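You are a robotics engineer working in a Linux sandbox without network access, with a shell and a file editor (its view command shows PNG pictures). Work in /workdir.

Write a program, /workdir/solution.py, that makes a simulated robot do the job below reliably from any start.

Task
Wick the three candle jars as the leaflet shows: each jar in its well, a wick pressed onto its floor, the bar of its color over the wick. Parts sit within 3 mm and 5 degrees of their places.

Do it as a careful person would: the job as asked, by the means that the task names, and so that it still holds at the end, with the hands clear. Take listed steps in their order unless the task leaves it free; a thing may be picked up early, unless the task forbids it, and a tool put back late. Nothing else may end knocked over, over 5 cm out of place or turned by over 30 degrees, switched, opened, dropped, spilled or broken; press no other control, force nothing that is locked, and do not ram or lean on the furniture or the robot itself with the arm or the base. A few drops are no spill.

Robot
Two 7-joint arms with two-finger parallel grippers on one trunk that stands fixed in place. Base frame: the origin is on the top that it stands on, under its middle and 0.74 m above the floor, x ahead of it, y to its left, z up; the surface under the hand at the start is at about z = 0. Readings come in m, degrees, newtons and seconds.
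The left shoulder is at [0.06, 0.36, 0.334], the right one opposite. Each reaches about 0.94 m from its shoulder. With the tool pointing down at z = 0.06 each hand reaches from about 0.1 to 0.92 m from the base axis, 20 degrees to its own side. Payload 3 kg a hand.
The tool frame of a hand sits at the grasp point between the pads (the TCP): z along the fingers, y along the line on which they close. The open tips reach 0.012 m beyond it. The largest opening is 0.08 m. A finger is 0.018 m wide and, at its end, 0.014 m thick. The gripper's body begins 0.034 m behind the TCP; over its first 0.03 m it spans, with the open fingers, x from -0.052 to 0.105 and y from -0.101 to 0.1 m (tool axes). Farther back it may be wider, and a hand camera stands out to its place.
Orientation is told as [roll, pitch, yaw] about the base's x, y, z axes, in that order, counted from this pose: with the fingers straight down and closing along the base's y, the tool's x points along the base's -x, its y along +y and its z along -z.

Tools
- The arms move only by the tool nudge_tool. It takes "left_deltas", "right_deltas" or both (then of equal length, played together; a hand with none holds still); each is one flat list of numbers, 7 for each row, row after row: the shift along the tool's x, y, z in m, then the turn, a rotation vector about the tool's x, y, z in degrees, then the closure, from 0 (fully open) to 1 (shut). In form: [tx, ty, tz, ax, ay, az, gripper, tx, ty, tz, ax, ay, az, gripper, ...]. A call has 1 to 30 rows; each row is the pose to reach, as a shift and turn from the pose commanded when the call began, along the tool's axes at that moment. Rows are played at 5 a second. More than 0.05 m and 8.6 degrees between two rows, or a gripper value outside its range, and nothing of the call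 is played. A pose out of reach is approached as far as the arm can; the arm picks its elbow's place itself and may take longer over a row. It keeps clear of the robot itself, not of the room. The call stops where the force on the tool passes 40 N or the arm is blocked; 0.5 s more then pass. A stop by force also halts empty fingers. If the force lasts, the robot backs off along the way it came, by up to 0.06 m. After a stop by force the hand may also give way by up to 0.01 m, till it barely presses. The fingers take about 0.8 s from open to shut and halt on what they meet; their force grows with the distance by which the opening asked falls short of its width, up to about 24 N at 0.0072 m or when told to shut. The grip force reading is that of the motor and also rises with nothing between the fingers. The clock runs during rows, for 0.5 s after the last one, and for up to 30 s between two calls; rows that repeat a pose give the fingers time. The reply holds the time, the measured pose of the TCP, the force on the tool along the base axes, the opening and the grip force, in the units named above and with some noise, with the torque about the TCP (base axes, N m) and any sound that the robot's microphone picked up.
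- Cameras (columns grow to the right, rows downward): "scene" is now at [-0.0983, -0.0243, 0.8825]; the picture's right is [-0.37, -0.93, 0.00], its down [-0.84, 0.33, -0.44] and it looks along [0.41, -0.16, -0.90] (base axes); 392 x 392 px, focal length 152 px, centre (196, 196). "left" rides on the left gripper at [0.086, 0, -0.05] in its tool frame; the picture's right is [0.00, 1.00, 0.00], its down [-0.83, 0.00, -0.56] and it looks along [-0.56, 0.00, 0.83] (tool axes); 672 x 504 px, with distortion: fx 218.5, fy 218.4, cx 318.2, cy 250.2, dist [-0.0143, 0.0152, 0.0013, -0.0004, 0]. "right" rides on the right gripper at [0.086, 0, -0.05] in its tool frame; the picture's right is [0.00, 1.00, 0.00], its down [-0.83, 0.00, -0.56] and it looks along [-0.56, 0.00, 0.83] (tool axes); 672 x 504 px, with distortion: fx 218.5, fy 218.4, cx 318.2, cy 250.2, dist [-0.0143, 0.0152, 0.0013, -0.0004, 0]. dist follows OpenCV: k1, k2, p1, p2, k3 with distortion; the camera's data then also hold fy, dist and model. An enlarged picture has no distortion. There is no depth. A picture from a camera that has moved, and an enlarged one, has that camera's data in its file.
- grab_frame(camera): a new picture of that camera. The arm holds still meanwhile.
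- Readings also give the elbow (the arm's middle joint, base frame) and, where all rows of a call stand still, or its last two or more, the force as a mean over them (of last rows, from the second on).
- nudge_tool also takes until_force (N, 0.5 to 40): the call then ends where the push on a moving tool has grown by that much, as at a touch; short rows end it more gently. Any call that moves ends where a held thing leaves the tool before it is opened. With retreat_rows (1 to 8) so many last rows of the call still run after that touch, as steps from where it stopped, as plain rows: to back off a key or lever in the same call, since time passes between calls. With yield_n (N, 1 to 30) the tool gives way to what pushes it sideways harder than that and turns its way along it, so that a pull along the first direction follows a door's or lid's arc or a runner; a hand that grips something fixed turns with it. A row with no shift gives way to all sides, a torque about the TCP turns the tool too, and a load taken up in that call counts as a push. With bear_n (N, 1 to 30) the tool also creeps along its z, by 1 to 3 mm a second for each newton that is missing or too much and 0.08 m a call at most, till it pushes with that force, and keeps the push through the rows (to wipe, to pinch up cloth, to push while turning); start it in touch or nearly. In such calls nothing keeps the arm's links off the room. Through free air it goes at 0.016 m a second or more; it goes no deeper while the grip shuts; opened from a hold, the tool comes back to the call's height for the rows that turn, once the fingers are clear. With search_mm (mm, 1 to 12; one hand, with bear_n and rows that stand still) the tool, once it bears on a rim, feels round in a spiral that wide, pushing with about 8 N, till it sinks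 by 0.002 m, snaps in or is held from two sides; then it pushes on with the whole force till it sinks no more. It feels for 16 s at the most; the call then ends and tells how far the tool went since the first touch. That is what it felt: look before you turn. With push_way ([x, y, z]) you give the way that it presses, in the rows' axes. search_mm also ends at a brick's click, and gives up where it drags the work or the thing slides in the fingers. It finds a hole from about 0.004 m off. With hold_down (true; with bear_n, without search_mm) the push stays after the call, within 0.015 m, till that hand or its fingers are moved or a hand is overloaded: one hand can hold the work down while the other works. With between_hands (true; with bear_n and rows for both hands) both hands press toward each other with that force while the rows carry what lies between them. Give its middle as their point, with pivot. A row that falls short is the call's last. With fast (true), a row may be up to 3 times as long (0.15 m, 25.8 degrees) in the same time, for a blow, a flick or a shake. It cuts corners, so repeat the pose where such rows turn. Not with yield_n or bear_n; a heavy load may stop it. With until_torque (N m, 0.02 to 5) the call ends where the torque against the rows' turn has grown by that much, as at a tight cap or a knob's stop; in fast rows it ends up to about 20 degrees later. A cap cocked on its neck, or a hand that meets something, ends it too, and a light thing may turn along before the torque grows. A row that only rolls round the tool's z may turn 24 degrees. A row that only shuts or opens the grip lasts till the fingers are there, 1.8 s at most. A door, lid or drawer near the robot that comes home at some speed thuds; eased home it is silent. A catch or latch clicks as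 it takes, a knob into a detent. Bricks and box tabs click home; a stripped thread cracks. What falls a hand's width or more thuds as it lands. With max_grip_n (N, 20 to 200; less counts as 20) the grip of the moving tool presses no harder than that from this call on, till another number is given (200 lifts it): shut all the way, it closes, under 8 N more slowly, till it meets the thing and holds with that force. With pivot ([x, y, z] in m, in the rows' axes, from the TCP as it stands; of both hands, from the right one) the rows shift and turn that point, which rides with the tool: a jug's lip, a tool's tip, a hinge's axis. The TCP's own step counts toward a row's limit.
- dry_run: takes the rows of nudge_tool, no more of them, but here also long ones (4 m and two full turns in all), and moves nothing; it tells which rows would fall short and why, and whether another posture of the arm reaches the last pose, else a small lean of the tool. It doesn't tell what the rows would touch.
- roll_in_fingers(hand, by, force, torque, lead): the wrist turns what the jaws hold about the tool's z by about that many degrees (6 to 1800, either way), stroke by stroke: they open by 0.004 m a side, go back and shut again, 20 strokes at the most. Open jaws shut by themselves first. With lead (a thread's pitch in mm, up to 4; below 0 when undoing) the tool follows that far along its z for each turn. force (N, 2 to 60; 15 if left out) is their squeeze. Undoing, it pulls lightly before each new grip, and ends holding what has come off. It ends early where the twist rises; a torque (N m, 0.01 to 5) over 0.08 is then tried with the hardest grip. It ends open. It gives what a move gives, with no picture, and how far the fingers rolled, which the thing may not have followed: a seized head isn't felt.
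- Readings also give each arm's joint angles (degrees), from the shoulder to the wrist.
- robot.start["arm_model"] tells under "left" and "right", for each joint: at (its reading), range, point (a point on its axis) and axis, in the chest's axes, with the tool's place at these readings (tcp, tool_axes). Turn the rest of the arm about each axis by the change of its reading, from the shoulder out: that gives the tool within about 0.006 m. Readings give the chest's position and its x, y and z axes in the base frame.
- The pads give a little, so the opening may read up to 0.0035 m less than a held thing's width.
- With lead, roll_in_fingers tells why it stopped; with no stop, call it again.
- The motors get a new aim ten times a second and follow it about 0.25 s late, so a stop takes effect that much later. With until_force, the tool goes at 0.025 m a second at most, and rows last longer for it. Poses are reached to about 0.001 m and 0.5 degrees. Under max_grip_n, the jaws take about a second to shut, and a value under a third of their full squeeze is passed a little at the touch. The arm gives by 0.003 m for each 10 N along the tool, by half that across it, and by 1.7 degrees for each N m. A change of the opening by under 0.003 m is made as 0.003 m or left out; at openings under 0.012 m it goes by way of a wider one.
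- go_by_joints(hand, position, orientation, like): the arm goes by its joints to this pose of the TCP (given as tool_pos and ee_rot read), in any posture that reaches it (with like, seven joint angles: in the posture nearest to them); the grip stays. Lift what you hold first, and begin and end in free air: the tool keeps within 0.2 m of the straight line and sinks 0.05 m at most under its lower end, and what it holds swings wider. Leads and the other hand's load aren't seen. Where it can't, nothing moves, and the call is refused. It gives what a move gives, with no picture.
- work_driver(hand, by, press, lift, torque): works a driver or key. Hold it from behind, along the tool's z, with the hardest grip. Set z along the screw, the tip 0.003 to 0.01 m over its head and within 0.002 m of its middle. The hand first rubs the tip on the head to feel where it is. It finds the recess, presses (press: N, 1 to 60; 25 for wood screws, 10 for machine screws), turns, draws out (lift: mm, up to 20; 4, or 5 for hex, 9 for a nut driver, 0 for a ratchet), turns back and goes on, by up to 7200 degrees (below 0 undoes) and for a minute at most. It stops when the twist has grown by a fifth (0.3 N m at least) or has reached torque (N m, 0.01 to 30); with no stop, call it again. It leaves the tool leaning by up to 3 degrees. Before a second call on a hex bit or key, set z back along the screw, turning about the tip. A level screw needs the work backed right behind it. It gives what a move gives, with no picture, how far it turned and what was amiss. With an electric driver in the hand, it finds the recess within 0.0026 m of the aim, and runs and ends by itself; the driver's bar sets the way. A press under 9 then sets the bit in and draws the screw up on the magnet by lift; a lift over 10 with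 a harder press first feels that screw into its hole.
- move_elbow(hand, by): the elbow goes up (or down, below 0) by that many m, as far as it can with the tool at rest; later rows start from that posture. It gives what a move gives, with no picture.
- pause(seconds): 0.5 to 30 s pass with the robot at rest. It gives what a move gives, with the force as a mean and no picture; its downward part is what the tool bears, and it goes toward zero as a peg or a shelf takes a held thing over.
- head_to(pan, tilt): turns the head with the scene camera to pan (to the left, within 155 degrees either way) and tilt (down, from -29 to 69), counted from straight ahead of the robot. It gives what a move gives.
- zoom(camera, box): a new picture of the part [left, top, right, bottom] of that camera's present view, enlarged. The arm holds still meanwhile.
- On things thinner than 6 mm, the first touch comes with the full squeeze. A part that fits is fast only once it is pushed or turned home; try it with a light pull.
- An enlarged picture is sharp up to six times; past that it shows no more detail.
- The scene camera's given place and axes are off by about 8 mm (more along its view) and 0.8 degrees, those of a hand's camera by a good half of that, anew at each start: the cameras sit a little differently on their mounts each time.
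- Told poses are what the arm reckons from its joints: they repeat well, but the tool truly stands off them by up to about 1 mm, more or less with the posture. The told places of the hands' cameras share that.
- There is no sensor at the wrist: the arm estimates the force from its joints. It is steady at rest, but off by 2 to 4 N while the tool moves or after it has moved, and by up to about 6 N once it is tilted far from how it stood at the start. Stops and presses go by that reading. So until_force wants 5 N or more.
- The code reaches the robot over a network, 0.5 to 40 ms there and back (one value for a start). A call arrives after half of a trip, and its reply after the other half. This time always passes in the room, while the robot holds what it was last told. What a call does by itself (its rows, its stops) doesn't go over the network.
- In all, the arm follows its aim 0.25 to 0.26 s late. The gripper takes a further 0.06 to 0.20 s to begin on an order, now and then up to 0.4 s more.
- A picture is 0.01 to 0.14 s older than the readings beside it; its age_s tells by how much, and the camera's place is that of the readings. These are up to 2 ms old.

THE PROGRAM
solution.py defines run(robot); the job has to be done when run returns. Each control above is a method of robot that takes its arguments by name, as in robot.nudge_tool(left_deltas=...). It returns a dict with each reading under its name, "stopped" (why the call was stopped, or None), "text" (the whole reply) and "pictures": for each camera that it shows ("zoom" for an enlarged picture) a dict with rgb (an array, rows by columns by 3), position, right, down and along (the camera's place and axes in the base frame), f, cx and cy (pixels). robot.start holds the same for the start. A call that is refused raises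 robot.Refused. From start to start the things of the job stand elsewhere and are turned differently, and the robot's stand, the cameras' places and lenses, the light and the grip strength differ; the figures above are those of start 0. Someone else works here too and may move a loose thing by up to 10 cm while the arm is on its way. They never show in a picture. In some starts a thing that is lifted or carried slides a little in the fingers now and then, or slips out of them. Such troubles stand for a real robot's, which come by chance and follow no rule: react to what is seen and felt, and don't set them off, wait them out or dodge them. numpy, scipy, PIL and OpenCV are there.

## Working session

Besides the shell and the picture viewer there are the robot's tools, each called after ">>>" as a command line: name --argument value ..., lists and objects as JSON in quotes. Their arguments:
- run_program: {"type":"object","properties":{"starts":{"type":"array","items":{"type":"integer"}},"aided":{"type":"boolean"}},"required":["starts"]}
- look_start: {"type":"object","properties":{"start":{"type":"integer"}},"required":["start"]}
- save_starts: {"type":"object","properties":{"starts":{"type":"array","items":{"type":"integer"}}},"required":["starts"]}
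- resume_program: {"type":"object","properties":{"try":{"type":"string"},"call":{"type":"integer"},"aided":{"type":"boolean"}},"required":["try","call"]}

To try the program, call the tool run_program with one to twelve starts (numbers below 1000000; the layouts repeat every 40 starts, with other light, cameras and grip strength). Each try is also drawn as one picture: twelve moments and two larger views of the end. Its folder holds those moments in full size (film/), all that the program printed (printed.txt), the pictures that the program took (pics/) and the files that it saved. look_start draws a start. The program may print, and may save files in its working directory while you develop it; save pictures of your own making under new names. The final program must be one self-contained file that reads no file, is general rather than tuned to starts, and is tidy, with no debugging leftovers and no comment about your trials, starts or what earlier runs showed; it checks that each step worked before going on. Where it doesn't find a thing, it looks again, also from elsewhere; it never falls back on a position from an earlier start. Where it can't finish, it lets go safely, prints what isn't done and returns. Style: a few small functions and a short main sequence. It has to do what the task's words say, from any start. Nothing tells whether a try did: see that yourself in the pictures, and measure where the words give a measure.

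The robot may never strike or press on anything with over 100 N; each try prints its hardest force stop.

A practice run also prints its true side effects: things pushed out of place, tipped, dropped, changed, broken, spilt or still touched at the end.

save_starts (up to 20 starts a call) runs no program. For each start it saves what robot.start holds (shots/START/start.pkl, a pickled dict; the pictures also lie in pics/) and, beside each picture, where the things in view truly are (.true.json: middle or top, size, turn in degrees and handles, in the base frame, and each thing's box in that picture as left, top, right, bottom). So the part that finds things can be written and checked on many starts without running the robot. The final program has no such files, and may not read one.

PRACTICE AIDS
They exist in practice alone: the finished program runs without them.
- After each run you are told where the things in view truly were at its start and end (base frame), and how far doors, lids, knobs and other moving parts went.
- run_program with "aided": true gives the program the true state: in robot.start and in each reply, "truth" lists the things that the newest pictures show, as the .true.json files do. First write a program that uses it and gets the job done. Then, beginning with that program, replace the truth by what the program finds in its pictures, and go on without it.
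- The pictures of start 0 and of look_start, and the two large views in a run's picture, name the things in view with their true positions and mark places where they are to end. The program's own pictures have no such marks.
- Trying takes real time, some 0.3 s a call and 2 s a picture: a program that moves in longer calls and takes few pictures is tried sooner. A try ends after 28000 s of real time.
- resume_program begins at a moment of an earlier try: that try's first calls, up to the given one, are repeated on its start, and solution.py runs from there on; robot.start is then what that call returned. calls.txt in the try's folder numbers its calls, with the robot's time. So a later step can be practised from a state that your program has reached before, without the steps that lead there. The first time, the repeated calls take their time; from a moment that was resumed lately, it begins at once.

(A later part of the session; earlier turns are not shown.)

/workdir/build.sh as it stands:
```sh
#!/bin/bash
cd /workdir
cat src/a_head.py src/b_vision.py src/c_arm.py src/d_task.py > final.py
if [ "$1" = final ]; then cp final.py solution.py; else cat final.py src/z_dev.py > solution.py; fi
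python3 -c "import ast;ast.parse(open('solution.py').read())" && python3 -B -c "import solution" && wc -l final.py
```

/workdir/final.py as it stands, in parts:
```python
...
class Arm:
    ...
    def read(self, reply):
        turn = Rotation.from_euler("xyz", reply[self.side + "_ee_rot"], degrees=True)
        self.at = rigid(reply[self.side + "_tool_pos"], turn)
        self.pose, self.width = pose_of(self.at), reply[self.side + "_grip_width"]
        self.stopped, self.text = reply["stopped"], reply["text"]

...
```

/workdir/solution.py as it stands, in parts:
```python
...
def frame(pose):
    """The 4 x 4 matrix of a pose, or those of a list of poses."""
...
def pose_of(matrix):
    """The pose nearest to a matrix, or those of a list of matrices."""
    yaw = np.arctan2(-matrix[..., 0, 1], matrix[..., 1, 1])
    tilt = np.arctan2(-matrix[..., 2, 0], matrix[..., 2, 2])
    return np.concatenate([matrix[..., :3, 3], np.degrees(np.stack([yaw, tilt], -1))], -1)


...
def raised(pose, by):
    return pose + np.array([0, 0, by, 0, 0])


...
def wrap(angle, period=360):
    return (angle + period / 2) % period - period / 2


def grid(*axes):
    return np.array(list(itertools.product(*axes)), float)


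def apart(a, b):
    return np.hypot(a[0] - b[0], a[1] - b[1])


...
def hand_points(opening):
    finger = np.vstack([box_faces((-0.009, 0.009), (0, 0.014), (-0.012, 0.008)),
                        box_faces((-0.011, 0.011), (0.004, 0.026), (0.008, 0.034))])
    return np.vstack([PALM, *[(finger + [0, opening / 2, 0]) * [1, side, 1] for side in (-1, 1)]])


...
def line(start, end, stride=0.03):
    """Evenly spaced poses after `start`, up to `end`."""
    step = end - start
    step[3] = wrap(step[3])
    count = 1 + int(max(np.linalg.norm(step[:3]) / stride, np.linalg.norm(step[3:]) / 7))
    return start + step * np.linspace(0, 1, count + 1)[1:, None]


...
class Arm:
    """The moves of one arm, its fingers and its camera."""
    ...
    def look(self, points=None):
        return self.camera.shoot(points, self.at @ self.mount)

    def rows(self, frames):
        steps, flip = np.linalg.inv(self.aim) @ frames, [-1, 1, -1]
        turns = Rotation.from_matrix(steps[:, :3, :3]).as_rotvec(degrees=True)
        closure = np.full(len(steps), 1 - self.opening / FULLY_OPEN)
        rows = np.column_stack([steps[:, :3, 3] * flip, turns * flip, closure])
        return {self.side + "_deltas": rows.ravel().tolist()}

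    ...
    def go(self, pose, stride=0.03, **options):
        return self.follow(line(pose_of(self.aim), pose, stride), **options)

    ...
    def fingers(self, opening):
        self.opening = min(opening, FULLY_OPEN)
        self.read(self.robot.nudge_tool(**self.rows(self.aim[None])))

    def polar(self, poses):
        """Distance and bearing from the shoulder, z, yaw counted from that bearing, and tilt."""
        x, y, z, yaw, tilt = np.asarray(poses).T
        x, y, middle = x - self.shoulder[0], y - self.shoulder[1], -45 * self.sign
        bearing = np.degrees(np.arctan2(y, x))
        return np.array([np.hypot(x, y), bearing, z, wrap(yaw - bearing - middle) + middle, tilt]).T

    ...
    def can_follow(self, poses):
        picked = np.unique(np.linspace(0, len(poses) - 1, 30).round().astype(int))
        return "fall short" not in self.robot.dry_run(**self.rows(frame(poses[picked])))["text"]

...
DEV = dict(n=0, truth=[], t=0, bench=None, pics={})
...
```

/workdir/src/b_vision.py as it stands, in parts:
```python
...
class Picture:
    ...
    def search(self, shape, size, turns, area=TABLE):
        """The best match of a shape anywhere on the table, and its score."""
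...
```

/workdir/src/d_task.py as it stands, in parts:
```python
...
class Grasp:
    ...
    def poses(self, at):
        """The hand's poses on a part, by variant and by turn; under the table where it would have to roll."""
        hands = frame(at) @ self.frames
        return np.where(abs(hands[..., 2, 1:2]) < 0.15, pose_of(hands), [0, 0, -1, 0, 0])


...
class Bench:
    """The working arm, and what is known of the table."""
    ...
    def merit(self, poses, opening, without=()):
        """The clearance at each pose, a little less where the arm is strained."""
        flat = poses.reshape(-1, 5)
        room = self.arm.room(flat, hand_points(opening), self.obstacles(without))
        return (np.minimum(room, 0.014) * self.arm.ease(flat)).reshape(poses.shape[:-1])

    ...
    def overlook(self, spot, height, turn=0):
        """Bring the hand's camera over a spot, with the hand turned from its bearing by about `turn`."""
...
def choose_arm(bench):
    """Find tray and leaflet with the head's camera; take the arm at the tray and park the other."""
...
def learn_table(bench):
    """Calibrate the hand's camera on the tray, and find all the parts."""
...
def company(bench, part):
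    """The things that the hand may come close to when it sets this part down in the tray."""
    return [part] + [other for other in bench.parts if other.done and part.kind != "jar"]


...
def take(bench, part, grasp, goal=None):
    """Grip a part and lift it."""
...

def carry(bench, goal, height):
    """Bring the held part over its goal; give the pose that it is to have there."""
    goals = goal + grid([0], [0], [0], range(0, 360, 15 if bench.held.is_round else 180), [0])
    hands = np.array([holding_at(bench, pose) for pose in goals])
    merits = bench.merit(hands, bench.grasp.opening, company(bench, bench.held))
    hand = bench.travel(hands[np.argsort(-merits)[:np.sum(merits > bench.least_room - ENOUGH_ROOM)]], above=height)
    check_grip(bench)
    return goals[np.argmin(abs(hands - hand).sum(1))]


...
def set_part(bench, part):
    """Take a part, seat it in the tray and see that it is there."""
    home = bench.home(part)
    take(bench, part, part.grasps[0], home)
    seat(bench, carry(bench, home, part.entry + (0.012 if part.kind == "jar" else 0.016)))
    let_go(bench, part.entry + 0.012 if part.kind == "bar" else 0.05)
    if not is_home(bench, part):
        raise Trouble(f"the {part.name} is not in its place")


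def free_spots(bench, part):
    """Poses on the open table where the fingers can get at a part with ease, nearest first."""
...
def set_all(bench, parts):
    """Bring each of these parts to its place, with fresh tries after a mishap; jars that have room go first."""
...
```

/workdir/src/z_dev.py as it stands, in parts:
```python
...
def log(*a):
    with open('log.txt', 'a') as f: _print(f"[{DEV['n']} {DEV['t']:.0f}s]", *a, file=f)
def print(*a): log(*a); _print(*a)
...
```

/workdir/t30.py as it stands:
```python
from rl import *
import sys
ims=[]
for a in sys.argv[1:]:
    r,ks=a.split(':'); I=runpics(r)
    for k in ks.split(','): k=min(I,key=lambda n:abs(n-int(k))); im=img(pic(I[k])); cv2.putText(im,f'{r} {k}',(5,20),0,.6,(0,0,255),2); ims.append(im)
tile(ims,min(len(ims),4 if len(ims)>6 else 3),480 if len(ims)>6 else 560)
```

View /workdir/runs/017_start12/film.png

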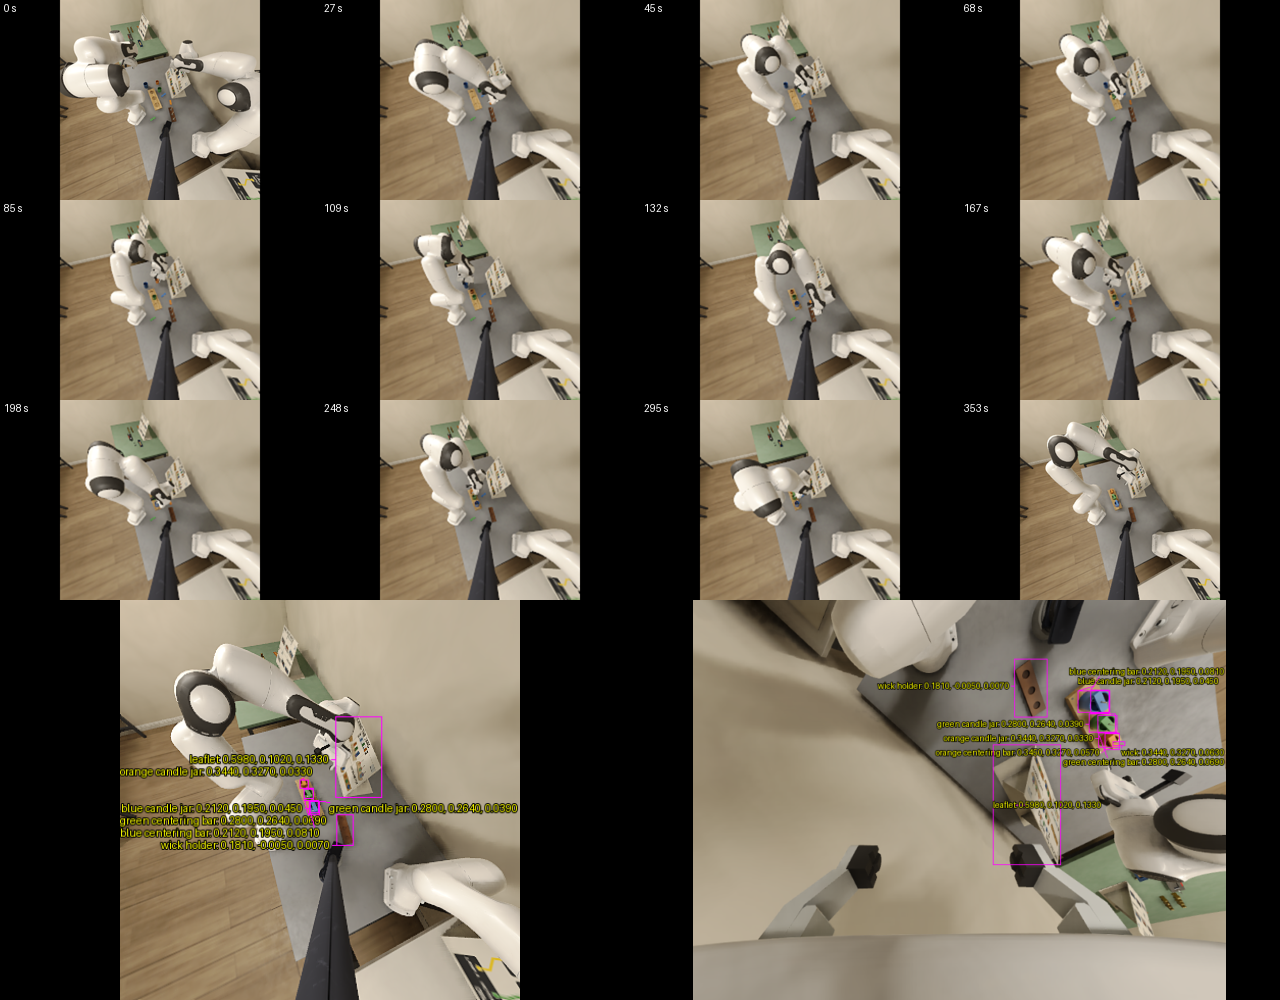

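```bash
cd /workdir && cat > slips.py <<'E'
import glob,re,sys
for r in sorted(glob.glob('runs/0*')):
    if int(r[5:8])<int(sys.argv[1]): continue
    f=glob.glob(r+'/log.txt') or glob.glob(r+'/printed.txt')
    if not f: continue
    L=open(f[0]).read().split('\n'); last=None; n=0; out=[]
    for k,l in enumerate(L):
        m=re.search(r'\[(\d+) (\d+)s\] taken (\w+ \w+)',l)
        if m: last=m; n+=1
        if 'nudge' in l and 'held thing left' in l and last:
            t=re.search(r'\[(\d+) (\d+)s\].*?(\[[-\d., ]+\])',l); out.append(f'{last[3]} take#{n} t={t[2]} +{int(t[2])-int(last[2])}s at {t[3]}')
    if out or len(sys.argv)>2: print(r[5:],n,out)
E
python3 slips.py 10; grep -A12 "held thing left" runs/017_start20/log.txt runs/017_start45/log.txt -h | grep -v "survey" | cut -c1-170
```

```text
014_start8 9 ['green jar take#2 t=106 +23s at [0.2384, -0.085, 0.0899]']
015_start20 8 ['green jar take#2 t=84 +2s at [0.2744, -0.1755, 0.0862]']
015_start45 1 ['green jar take#1 t=60 +2s at [0.2292, -0.2129, 0.1027]']
015_start52 3 ['blue jar take#3 t=98 +1s at [0.426, 0.3813, 0.1404]']
017_start20 11 ['blue jar take#4 t=133 +2s at [0.2359, -0.0065, 0.0913]']
017_start36 16 ['blue bar take#10 t=300 +6s at [0.4996, -0.3782, 0.1482]']
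017_start45 10 ['orange bar take#7 t=216 +2s at [0.387, -0.3614, 0.0655]']
[112 133s]   nudge {} [0.2359, -0.0065, 0.0913] [0.5, 30.4, 47.4] w 0.0054 F [-1.4, -0.8, 0.3] [] the held thing left the tool; the comman
[112 133s] Trying again: the arm was held up on its way (stopped in row 7 (right hand): the held thing left the tool; the commanded pose is now the measured one).
[126 150s] examined blue jar [ 0.2082  0.0526 -0.      0.      0.    ] e[ 0.2 -0.4 -0.5]
[129 160s] grip blue jar [ 0.2084  0.0533  0.06   75.     30.    ] polar [ 0.4391 70.2478  0.06    4.7522 30.    ] merit 0.01382188560218076
[135 168s] taken blue jar [ 0.2081  0.0517  0.0301 74.9502  0.3999] score 0.83 e[ 0.2 -1.  29.6] w 0.0559 hold [  0.0292   0.      -0.0524  -0.     -29.7002]
[138 172s] hold slide [-0.      0.0004  0.      0.      0.    ] score 0.85 e[-0.8  0.2 -0.8] at [ 0.2998 -0.2829  0.0957 15.2994 29.8002]
[141 175s] hold slide [-0.0002 -0.0004  0.      0.      0.    ] score 0.84 e[-0.5 -0.3 -0.9] at [ 0.3003 -0.2832  0.0886 14.9505 29.7   ]
[144 180s]   nudge {'until_force': 6} [0.3002, -0.2831, 0.0699] [0.0, 29.7, 15.0] w 0.0559 F [1.4, -0.4, 1.8] [] the force on the tool changed by as much
[144 180s] seated, off mm [-0.  -0.1 -0.1]
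[147 182s] HOME blue jar off mm [0.2 0.  0.  0. ] score 0.93 e[-0.3 -0.2 -0.5]
[150 185s] grip green wick [ 0.517  -0.3237  0.088   0.     30.    ] polar [ 0.4584  4.5356  0.088  -4.5356 30.    ] merit 0.013997120569300138
--
[178 216s]   nudge {} [0.387, -0.3614, 0.0655] [0.0, 30.1, 11.3] w 0.0 F [0.1, 1.2, 1.0] [] the held thing left the tool; the comman
[178 216s] Trying again: the arm was held up on its way (stopped in row 5 (right hand): the held thing left the tool; the commanded pose is now the measured one).
[186 224s] grip orange bar [ 0.3797 -0.4268  0.018  -4.6562 30.    ] polar [  0.3266 -11.8017   0.018    7.1455  30.    ] merit 0.013992855562586469
[192 232s] taken orange bar [ 0.3749 -0.4269  0.03   -4.7006  0.0001] score 1.00 e[-1.1  0.1 29.5]y0.3 w 0.0576 hold [  0.0053   0.      -0.0176  -0.     -30.2   ]
[195 237s] hold slide [ 0.0002  0.     -0.0005  0.      0.    ] score 0.92 e[-0.7  0.3 -0.8]y-0.3 at [ 0.1702 -0.1479  0.1431 44.7495 30.3   ]
[198 239s] hold slide [ 0.0002  0.      0.      0.     -0.5   ] score 0.92 e[-0.3  0.2 -0.3]y0.1 at [ 0.1705 -0.147   0.1326 45.1497 30.2   ]
[201 246s]   nudge {'until_force': 6} [0.1701, -0.1475, 0.0669] [-0.1, 30.7, 44.6] w 0.0576 F [-0.1, -0.2, 1.9] [] the force on the tool changed by as much
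[201 246s] seated, off mm [-0.   0.3 -0.5]
[204 249s] HOME orange bar off mm [-0.3  0.3  0.  -0.2] score 0.92 e[-1.1 -0.3 -0.5]y-0.2
[207 254s] grip green bar [  0.5725  -0.363    0.018  109.2188  30.    ] polar [  0.5125  -0.3324   0.018  109.5511  30.    ] merit 0.0030083084728217777
[213 261s] taken green bar [  0.5734  -0.3661   0.0293 109.25    -0.    ] score 0.94 e[-0.6 -0.1 28.8]y0.2 w 0.0636 hold [  0.0053   0.      -0.0177  -0.     -30.    ]
```

```bash
cd /workdir && python3 - <<'E'
def sub(f,a,b):
    s=open(f).read(); assert s.count(a)==1,(f,a,s.count(a)); open(f,'w').write(s.replace(a,b))
D='src/d_task.py'
sub(D,'def carry(bench, goal, height):\n    """Bring the held part over its goal; give','def carry(bench, goal, height, company=()):\n    """Bring the held part over its goal; give')
sub(D,"merits = bench.merit(hands, bench.grasp.opening, company(bench, bench.held))","merits = bench.merit(hands, bench.grasp.opening, company)")
sub(D,'''part.entry + (0.012 if part.kind == "jar" else 0.016)))''','''part.entry + (0.012 if part.kind == "jar" else 0.016), company(bench, part)))''')
E
./build.sh && cat >> solution.py <<'E'

def _run(robot):
    b = Bench(robot); choose_arm(b); learn_table(b); set_all(b, b.jars); arm = b.arm
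    rnd = np.random.default_rng(int(abs(b.tray[0]) * 1e7))
    for k, part in enumerate(b.wicks + b.bars):
        try:
            home = b.home(part); nm = 'wick' if part.kind == 'wick' else part.colour + ' centering bar'
            if part.kind == 'wick': take(b, part, part.grasps[0], home)
            else:
                take(b, part, part.grasps[1]); home = next(free_spots(b, part))
            points = hand_points(arm.opening)
            if part.kind == 'wick':
                F = Arm.follow; share = [0.45, 0.7, 0.9][k]
                def fol(s, poses, **o):
                    n = max(2, int(len(poses) * share)); rows = s.rows(frame(poses[:28]))
                    r = np.array(rows[s.side + '_deltas']).reshape(-1, 7); r[:, 6] = 1; r[max(1, n - 2):, 6] = 0.8
                    s.read(s.robot.nudge_tool(**{s.side + '_deltas': r.ravel().tolist()})); s.aim = frame(s.pose); s.opening = 0.016; return False
                Arm.follow = fol
                try: carry(b, home, part.entry + 0.016, company(b, part))
                except Trouble: pass
                Arm.follow = F
            else:
                carry(b, home, 0.11 + 0.03 * (k - 3)); p = arm.pose.copy(); p[4] = [-30, 85, -45][k - 3] if p[4] > 10 else 70
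                if not arm.can_follow(line(arm.pose, p)): p[4] = 70
                arm.go(p); arm.fingers(0.08); part.pose = pose_of(arm.at @ b.hold)
            b.held = None; part.pose = part.pose * [1, 1, 0, 1, 0]; arm.go(raised(arm.pose, 0.06)); guess = part.pose.copy()
            b.overlook(part.pose, 0.22); arm.look()
            c = [t for t in DEV['truth'] if t['name'] == nm]
            t = min(c, key=lambda t: apart(t['centre'], guess) + (0.2 if part.kind == 'wick' and not t['tilt'] and t['centre'][2] > 0.05 else 0))
            log('WIDE', part.name, guess, {k: v for k, v in t.items() if k != 'box'})
            middle = np.r_[t['centre'], t['yaw'] + 90, 0]; ks = []
            for spot in (shifted(middle, ahead) for ahead in (-0.14, 0, 0.14)):
                with contextlib.suppress(NoRoom):
                    b.overlook(spot, 0.11, wrap(spot[3] + 90 - arm.polar(spot)[1], 180))
                    arm.look(middle[:3] + grid(*[(-0.06, 0.06)] * 2, (-0.02, 0.03))); ks.append(DEV['n'])
            log('CLOSE', part.name, ks); part.pose = np.r_[t['centre'][:2], 0, t['yaw'] + 90, 0]; part.done = True
        except (Trouble, StopIteration, ValueError) as e:
            log('failed', part.name, e); b.held = None; arm.fingers(0.08); arm.go(raised(arm.pose, 0.06))
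E
```

```text
1122 final.py
```

>>> run_program --starts '[3,6,9,10]' --aided true

```text
start 3: the program ran to its end; ended at 316 s after 255 calls; force stops 0; side effects: none; picture: runs/018_start3/film.png
truly, at the start (base frame, m): orange candle jar middle [0.212, 0.02, 0.023], turned -103.0 degrees; orange centering bar middle [0.685, -0.305, 0.008], turned 45.0 degrees; green candle jar middle [0.387, -0.266, 0.029], turned -71.0 degrees; green centering bar middle [0.489, -0.25, 0.008], turned -45.0 degrees; blue candle jar middle [0.278, -0.095, 0.035], turned -97.0 degrees; blue centering bar middle [0.309, -0.498, 0.008], turned 77.0 degrees; wick middle [0.557, -0.359, 0.052], turned -41.0 degrees; wick middle [0.598, -0.395, 0.052], turned -41.0 degrees; wick middle [0.64, -0.432, 0.052], turned -41.0 degrees; leaflet middle [0.564, -0.032, 0.133], turned -57.0 degrees; wick holder middle [0.598, -0.395, 0.007], turned -41.0 degrees
truly, at the end (base frame, m): orange candle jar middle [0.238, -0.22, 0.033], turned -118.0 degrees; orange centering bar middle [0.543, -0.483, 0.008], turned -131.0 degrees; green candle jar middle [0.302, -0.285, 0.039], turned -101.0 degrees; green centering bar middle [0.488, -0.249, 0.008], turned -45.0 degrees; blue candle jar middle [0.371, -0.354, 0.045], turned -142.0 degrees; blue centering bar middle [0.328, -0.544, 0.008], turned 15.0 degrees; wick middle [0.54, -0.309, 0.011], turned -162.0 degrees; wick middle [0.387, -0.232, 0.046], turned -12.0 degrees; wick middle [0.547, -0.43, 0.013], turned -1.0 degrees; wick holder middle [0.598, -0.395, 0.007], turned -41.0 degrees; leaflet middle [0.564, -0.032, 0.133], turned -57.0 degrees

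start 6: the program ran to its end; ended at 285 s after 231 calls; force stops 0; side effects: none; picture: runs/018_start6/film.png
truly, at the start (base frame, m): orange candle jar middle [0.375, 0.181, 0.023], turned 17.0 degrees; orange centering bar middle [0.055, -0.15, 0.008], turned 50.0 degrees; green candle jar middle [0.488, 0.271, 0.029], turned -95.0 degrees; green centering bar middle [0.209, -0.151, 0.008], turned 63.0 degrees; blue candle jar middle [0.307, 0.493, 0.035], turned 79.0 degrees; blue centering bar middle [0.26, 0.073, 0.008], turned -107.0 degrees; leaflet middle [0.609, 0.1, 0.133], turned -121.0 degrees
truly, at the end (base frame, m): orange candle jar middle [0.345, 0.327, 0.033], turned 47.0 degrees; orange centering bar middle [0.26, -0.13, 0.008], turned 64.0 degrees; green candle jar middle [0.28, 0.264, 0.039], turned -109.0 degrees; green centering bar middle [0.236, -0.228, 0.01], turned 21.0 degrees; blue candle jar middle [0.212, 0.195, 0.045], turned -11.0 degrees; blue centering bar middle [0.26, 0.073, 0.008], turned -107.0 degrees; wick middle [0.333, 0.067, 0.046], turned -130.0 degrees; wick middle [0.334, 0.155, 0.046], turned -106.0 degrees; wick middle [0.254, 0.153, 0.046], turned -104.0 degrees; wick holder middle [0.161, -0.042, 0.007], turned -143.0 degrees

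start 9: the program ran to its end; ended at 263 s after 224 calls; force stops 0; side effects: none; picture: runs/018_start9/film.png
truly, at the start (base frame, m): orange candle jar middle [0.343, -0.195, 0.023], turned 17.0 degrees; orange centering bar middle [0.463, -0.295, 0.008], turned -71.0 degrees; green candle jar middle [0.232, -0.067, 0.029], turned -84.0 degrees; green centering bar middle [0.515, -0.23, 0.008], turned -90.0 degrees; blue candle jar middle [0.154, 0.112, 0.035], turned 85.0 degrees; blue centering bar middle [0.622, -0.423, 0.008], turned -8.0 degrees; wick middle [0.498, -0.434, 0.052], turned -41.0 degrees; wick middle [0.54, -0.471, 0.052], turned -41.0 degrees; wick middle [0.581, -0.507, 0.052], turned -41.0 degrees; leaflet middle [0.554, -0.022, 0.133], turned -37.0 degrees; wick holder middle [0.54, -0.471, 0.007], turned -41.0 degrees
truly, at the end (base frame, m): orange candle jar middle [0.238, -0.221, 0.033], turned 47.0 degrees; orange centering bar middle [0.463, -0.295, 0.008], turned -72.0 degrees; green candle jar middle [0.303, -0.285, 0.039], turned -129.0 degrees; green centering bar middle [0.646, -0.23, 0.008], turned 160.0 degrees; blue candle jar middle [0.372, -0.354, 0.045], turned 10.0 degrees; blue centering bar middle [0.624, -0.419, 0.008], turned -9.0 degrees; wick middle [0.474, -0.409, 0.015], turned 21.0 degrees; wick middle [0.413, -0.239, 0.046], turned -8.0 degrees; wick middle [0.559, -0.37, 0.046], turned -35.0 degrees; wick holder middle [0.54, -0.471, 0.007], turned -41.0 degrees; leaflet middle [0.554, -0.022, 0.133], turned -37.0 degrees

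start 10: the program ran to its end; ended at 272 s after 221 calls; force stops 0; side effects: none; picture: runs/018_start10/film.png
truly, at the start (base frame, m): orange candle jar middle [0.338, -0.114, 0.023], turned 15.0 degrees; orange centering bar middle [0.547, -0.328, 0.008], turned 62.0 degrees; green candle jar middle [0.257, 0.077, 0.029], turned -177.0 degrees; green centering bar middle [0.697, -0.562, 0.008], turned 100.0 degrees; blue candle jar middle [0.378, -0.207, 0.035], turned -44.0 degrees; blue centering bar middle [0.366, -0.504, 0.008], turned 25.0 degrees; wick middle [0.543, -0.449, 0.052], turned -74.0 degrees; wick middle [0.558, -0.501, 0.052], turned -74.0 degrees; wick middle [0.573, -0.554, 0.052], turned -74.0 degrees; leaflet middle [0.569, -0.064, 0.133], turned -29.0 degrees; wick holder middle [0.558, -0.501, 0.007], turned -74.0 degrees
truly, at the end (base frame, m): orange candle jar middle [0.239, -0.221, 0.033], turned 15.0 degrees; orange centering bar middle [0.372, -0.179, 0.008], turned 51.0 degrees; green candle jar middle [0.302, -0.285, 0.039], turned 123.0 degrees; green centering bar middle [0.724, -0.361, 0.008], turned 88.0 degrees; blue candle jar middle [0.371, -0.354, 0.045], turned -74.0 degrees; blue centering bar middle [0.366, -0.504, 0.008], turned 25.0 degrees; wick middle [0.445, -0.322, 0.017], turned 35.0 degrees; wick middle [0.394, -0.267, 0.046], turned -40.0 degrees; wick middle [0.529, -0.463, 0.06], turned -67.0 degrees; wick holder middle [0.558, -0.501, 0.007], turned -74.0 degrees; leaflet middle [0.569, -0.064, 0.133], turned -29.0 degrees
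```

```bash
cd /workdir && for s in 3 6 9 10; do echo == $s; grep "WIDE\|CLOSE\|failed" runs/018_start$s/log.txt | sed "s/'name': //; s/'size.*'yaw'/yaw/" | cut -c1-210; done; python3 - <<'E'
import json,glob
f=sorted(glob.glob('/workdir/shots/0/pics/*.true.json'))[0]
print([t for t in json.load(open(f)) if isinstance(t,dict)][:1] or json.load(open(f)))
E
```

```text
== 3
[125 150s] WIDE green wick [ 0.3009 -0.2841  0.     15.2     0.    ] {'wick', 'centre': [0.54, -0.309, 0.011], yaw: -162.0, 'tilt': 103, 'foot_top_z': [-0.01, 0.033]}
[134 159s] CLOSE green wick [128, 131, 134]
[149 177s] WIDE orange wick [ 0.2366 -0.2206  0.     44.8991  0.    ] {'wick', 'centre': [0.387, -0.232, 0.046], yaw: -12.0, 'tilt': 0, 'foot_top_z': [0.0, 0.092]}
[158 185s] CLOSE orange wick [152, 155, 158]
[187 233s] failed blue wick not found: blue wick
[208 266s] WIDE orange bar [  0.535   -0.4744   0.     123.0497   0.    ] {'orange centering bar', 'centre': [0.543, -0.483, 0.008], yaw: -131.0, 'tilt': 0, 'foot_top_z': [0.0, 0.015]}
[217 273s] CLOSE orange bar [211, 214, 217]
[226 286s] failed green bar the arm finds no clear way
[246 309s] WIDE blue bar [  0.317   -0.4991   0.     105.1122  -0.    ] {'blue centering bar', 'centre': [0.328, -0.544, 0.008], yaw: 15.0, 'tilt': 180, 'foot_top_z': [0.0, 0.015]}
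[255 316s] CLOSE blue bar [249, 252, 255]
== 6
[126 166s] WIDE green wick [  0.2799   0.2642   0.     -30.1503  -0.    ] {'wick', 'centre': [0.333, 0.067, 0.046], yaw: -130.0, 'tilt': 0, 'foot_top_z': [0.0, 0.092]}
[135 174s] CLOSE green wick [129, 132, 135]
[150 192s] WIDE orange wick [ 0.3428  0.3281  0.     -0.0997  0.    ] {'wick', 'centre': [0.334, 0.155, 0.046], yaw: -106.0, 'tilt': 0, 'foot_top_z': [0.0, 0.092]}
[159 202s] CLOSE orange wick [153, 156, 159]
[174 220s] WIDE blue wick [  0.2104   0.1963   0.     -44.7     -0.    ] {'wick', 'centre': [0.254, 0.153, 0.046], yaw: -104.0, 'tilt': 0, 'foot_top_z': [0.0, 0.092]}
[183 228s] CLOSE blue wick [177, 180, 183]
[201 250s] WIDE orange bar [  0.2939  -0.1432   0.     158.7      0.    ] {'orange centering bar', 'centre': [0.26, -0.13, 0.008], yaw: 64.0, 'tilt': 180, 'foot_top_z': [0.0, 0.015]}
[211 264s] CLOSE orange bar [204, 208, 211]
[229 283s] WIDE green bar [  0.1572  -0.163    0.     146.6879  -0.    ] {'green centering bar', 'centre': [0.236, -0.228, 0.01], yaw: 21.0, 'tilt': 90, 'foot_top_z': [0.0, 0.02]}
[229 283s] CLOSE green bar []
[229 283s] failed blue bar the arm finds no clear way
== 9
[118 144s] WIDE green wick [ 0.3014 -0.2857  0.     14.9    -0.    ] {'wick', 'centre': [0.559, -0.37, 0.046], yaw: -35.0, 'tilt': 0, 'foot_top_z': [0.0, 0.092]}
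[127 152s] CLOSE green wick [121, 124, 127]
[142 170s] WIDE orange wick [ 0.2379 -0.2218  0.     45.1015 -0.    ] {'wick', 'centre': [0.413, -0.239, 0.046], yaw: -8.0, 'tilt': 0, 'foot_top_z': [0.0, 0.092]}
[151 178s] CLOSE orange wick [145, 148, 151]
[166 195s] WIDE blue wick [ 0.3697 -0.3533  0.      0.1006  0.    ] {'wick', 'centre': [0.474, -0.409, 0.015], yaw: 21.0, 'tilt': 83, 'foot_top_z': [-0.002, 0.032]}
[175 202s] CLOSE blue wick [169, 172, 175]
[185 218s] failed orange bar the arm finds no clear way
[206 244s] WIDE green bar [ 0.5079 -0.2649  0.     12.1815  0.    ] {'green centering bar', 'centre': [0.646, -0.23, 0.008], yaw: 160.0, 'tilt': 180, 'foot_top_z': [0.0, 0.015]}
[212 249s] CLOSE green bar [209, 212]
[222 261s] failed blue bar the arm finds no clear way
== 10
[116 141s] WIDE green wick [ 0.3013 -0.2859  0.     15.0009  0.    ] {'wick', 'centre': [0.529, -0.463, 0.06], yaw: -67.0, 'tilt': 0, 'foot_top_z': [0.014, 0.106]}
[125 150s] CLOSE green wick [119, 122, 125]
[141 170s] WIDE orange wick [ 0.2385 -0.2219  0.     45.05    0.    ] {'wick', 'centre': [0.394, -0.267, 0.046], yaw: -40.0, 'tilt': 0, 'foot_top_z': [0.0, 0.092]}
[150 178s] CLOSE orange wick [144, 147, 150]
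[165 195s] WIDE blue wick [ 0.3702 -0.3551  0.     -0.2495  0.    ] {'wick', 'centre': [0.394, -0.267, 0.046], yaw: -40.0, 'tilt': 0, 'foot_top_z': [0.0, 0.092]}
[174 202s] CLOSE blue wick [168, 171, 174]
[192 222s] WIDE orange bar [  0.5463  -0.3218   0.     141.       0.    ] {'orange centering bar', 'centre': [0.372, -0.179, 0.008], yaw: 51.0, 'tilt': 180, 'foot_top_z': [0.0, 0.015]}
[201 232s] CLOSE orange bar [195, 198, 201]
[217 253s] failed green bar the arm finds no clear way
[219 262s] failed blue bar the arm finds no clear way
{'time_s': 0.0, 'things': [{'name': 'orange candle jar', 'centre': [0.324, -0.091, 0.023], 'size': [0.045, 0.045, 0.046], 'yaw': 53.0, 'tilt': 0, 'foot_top_z': [0.0, 0.046], 'box': [194, -9, 263, 39]}, {'name': 'orange centering bar', 'centre': [0.479, -0.64, 0.008], 'size': [0.058, 0.02, 0.015], 'yaw': 68.0, 'tilt': 0, 'foot_top_z': [0.0, 0.015]}, {'name': 'green candle jar', 'centre': [0.106, 0.058, 0.029], 'size': [0.051, 0.051, 0.058], 'yaw': -27.0, 'tilt': 0, 'foot_top_z': [0.0, 0.058]}, {'name': 'green centering bar', 'centre': [0.529, -0.262, 0.008], 'size': [0.064, 0.02, 0.015], 'yaw': -91.0, 'tilt': 0, 'foot_top_z': [0.0, 0.015], 'box': [120, 202, 177, 219]}, {'name': 'blue candle jar', 'centre': [0.073, -0.112, 0.035], 'size': [0.057, 0.057, 0.07], 'yaw': 76.0, 'tilt': 0, 'foot_top_z': [0.0, 0.07]}, {'name': 'blue centering bar', 'centre': [0.637, -0.547, 0.008], 'size': [0.07, 0.02, 0.015], 'yaw': 93.0, 'tilt': 0, 'foot_top_z': [0.0, 0.015], 'box': [-35, 261, 35, 277]}, {'name': 'wick', 'centre': [0.351, -0.452, 0.052], 'size': [0.02, 0.02, 0.092], 'yaw': -20.0, 'tilt': 0, 'foot_top_z': [0.006, 0.098]}, {'name': 'wick', 'centre': [0.402, -0.47, 0.052], 'size': [0.02, 0.02, 0.092], 'yaw': -20.0, 'tilt': 0, 'foot_top_z': [0.006,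 0.098]}, {'name': 'wick', 'centre': [0.454, -0.489, 0.052], 'size': [0.02, 0.02, 0.092], 'yaw': -20.0, 'tilt': 0, 'foot_top_z': [0.006, 0.098]}, {'name': 'leaflet', 'centre': [0.507, -0.008, 0.133], 'size': [0.42, 0.193, 0.265], 'yaw': -48.0, 'tilt': 0, 'foot_top_z': [0.0, 0.265], 'box': [181, -45, 712, 495]}, {'name': 'wick holder', 'centre': [0.402, -0.47, 0.007], 'size': [0.17, 0.05, 0.014], 'yaw': -20.0, 'tilt': 0, 'foot_top_z': [0.0, 0.014], 'box': [-44, 161, -32, 180]}]}
```

```bash
cd /workdir && python3 t30.py 018_start3:125,128,131,149,155 018_start9:166,169,172 018_start10:165,116 018_start6:229,208
```

```text
(no output)
```

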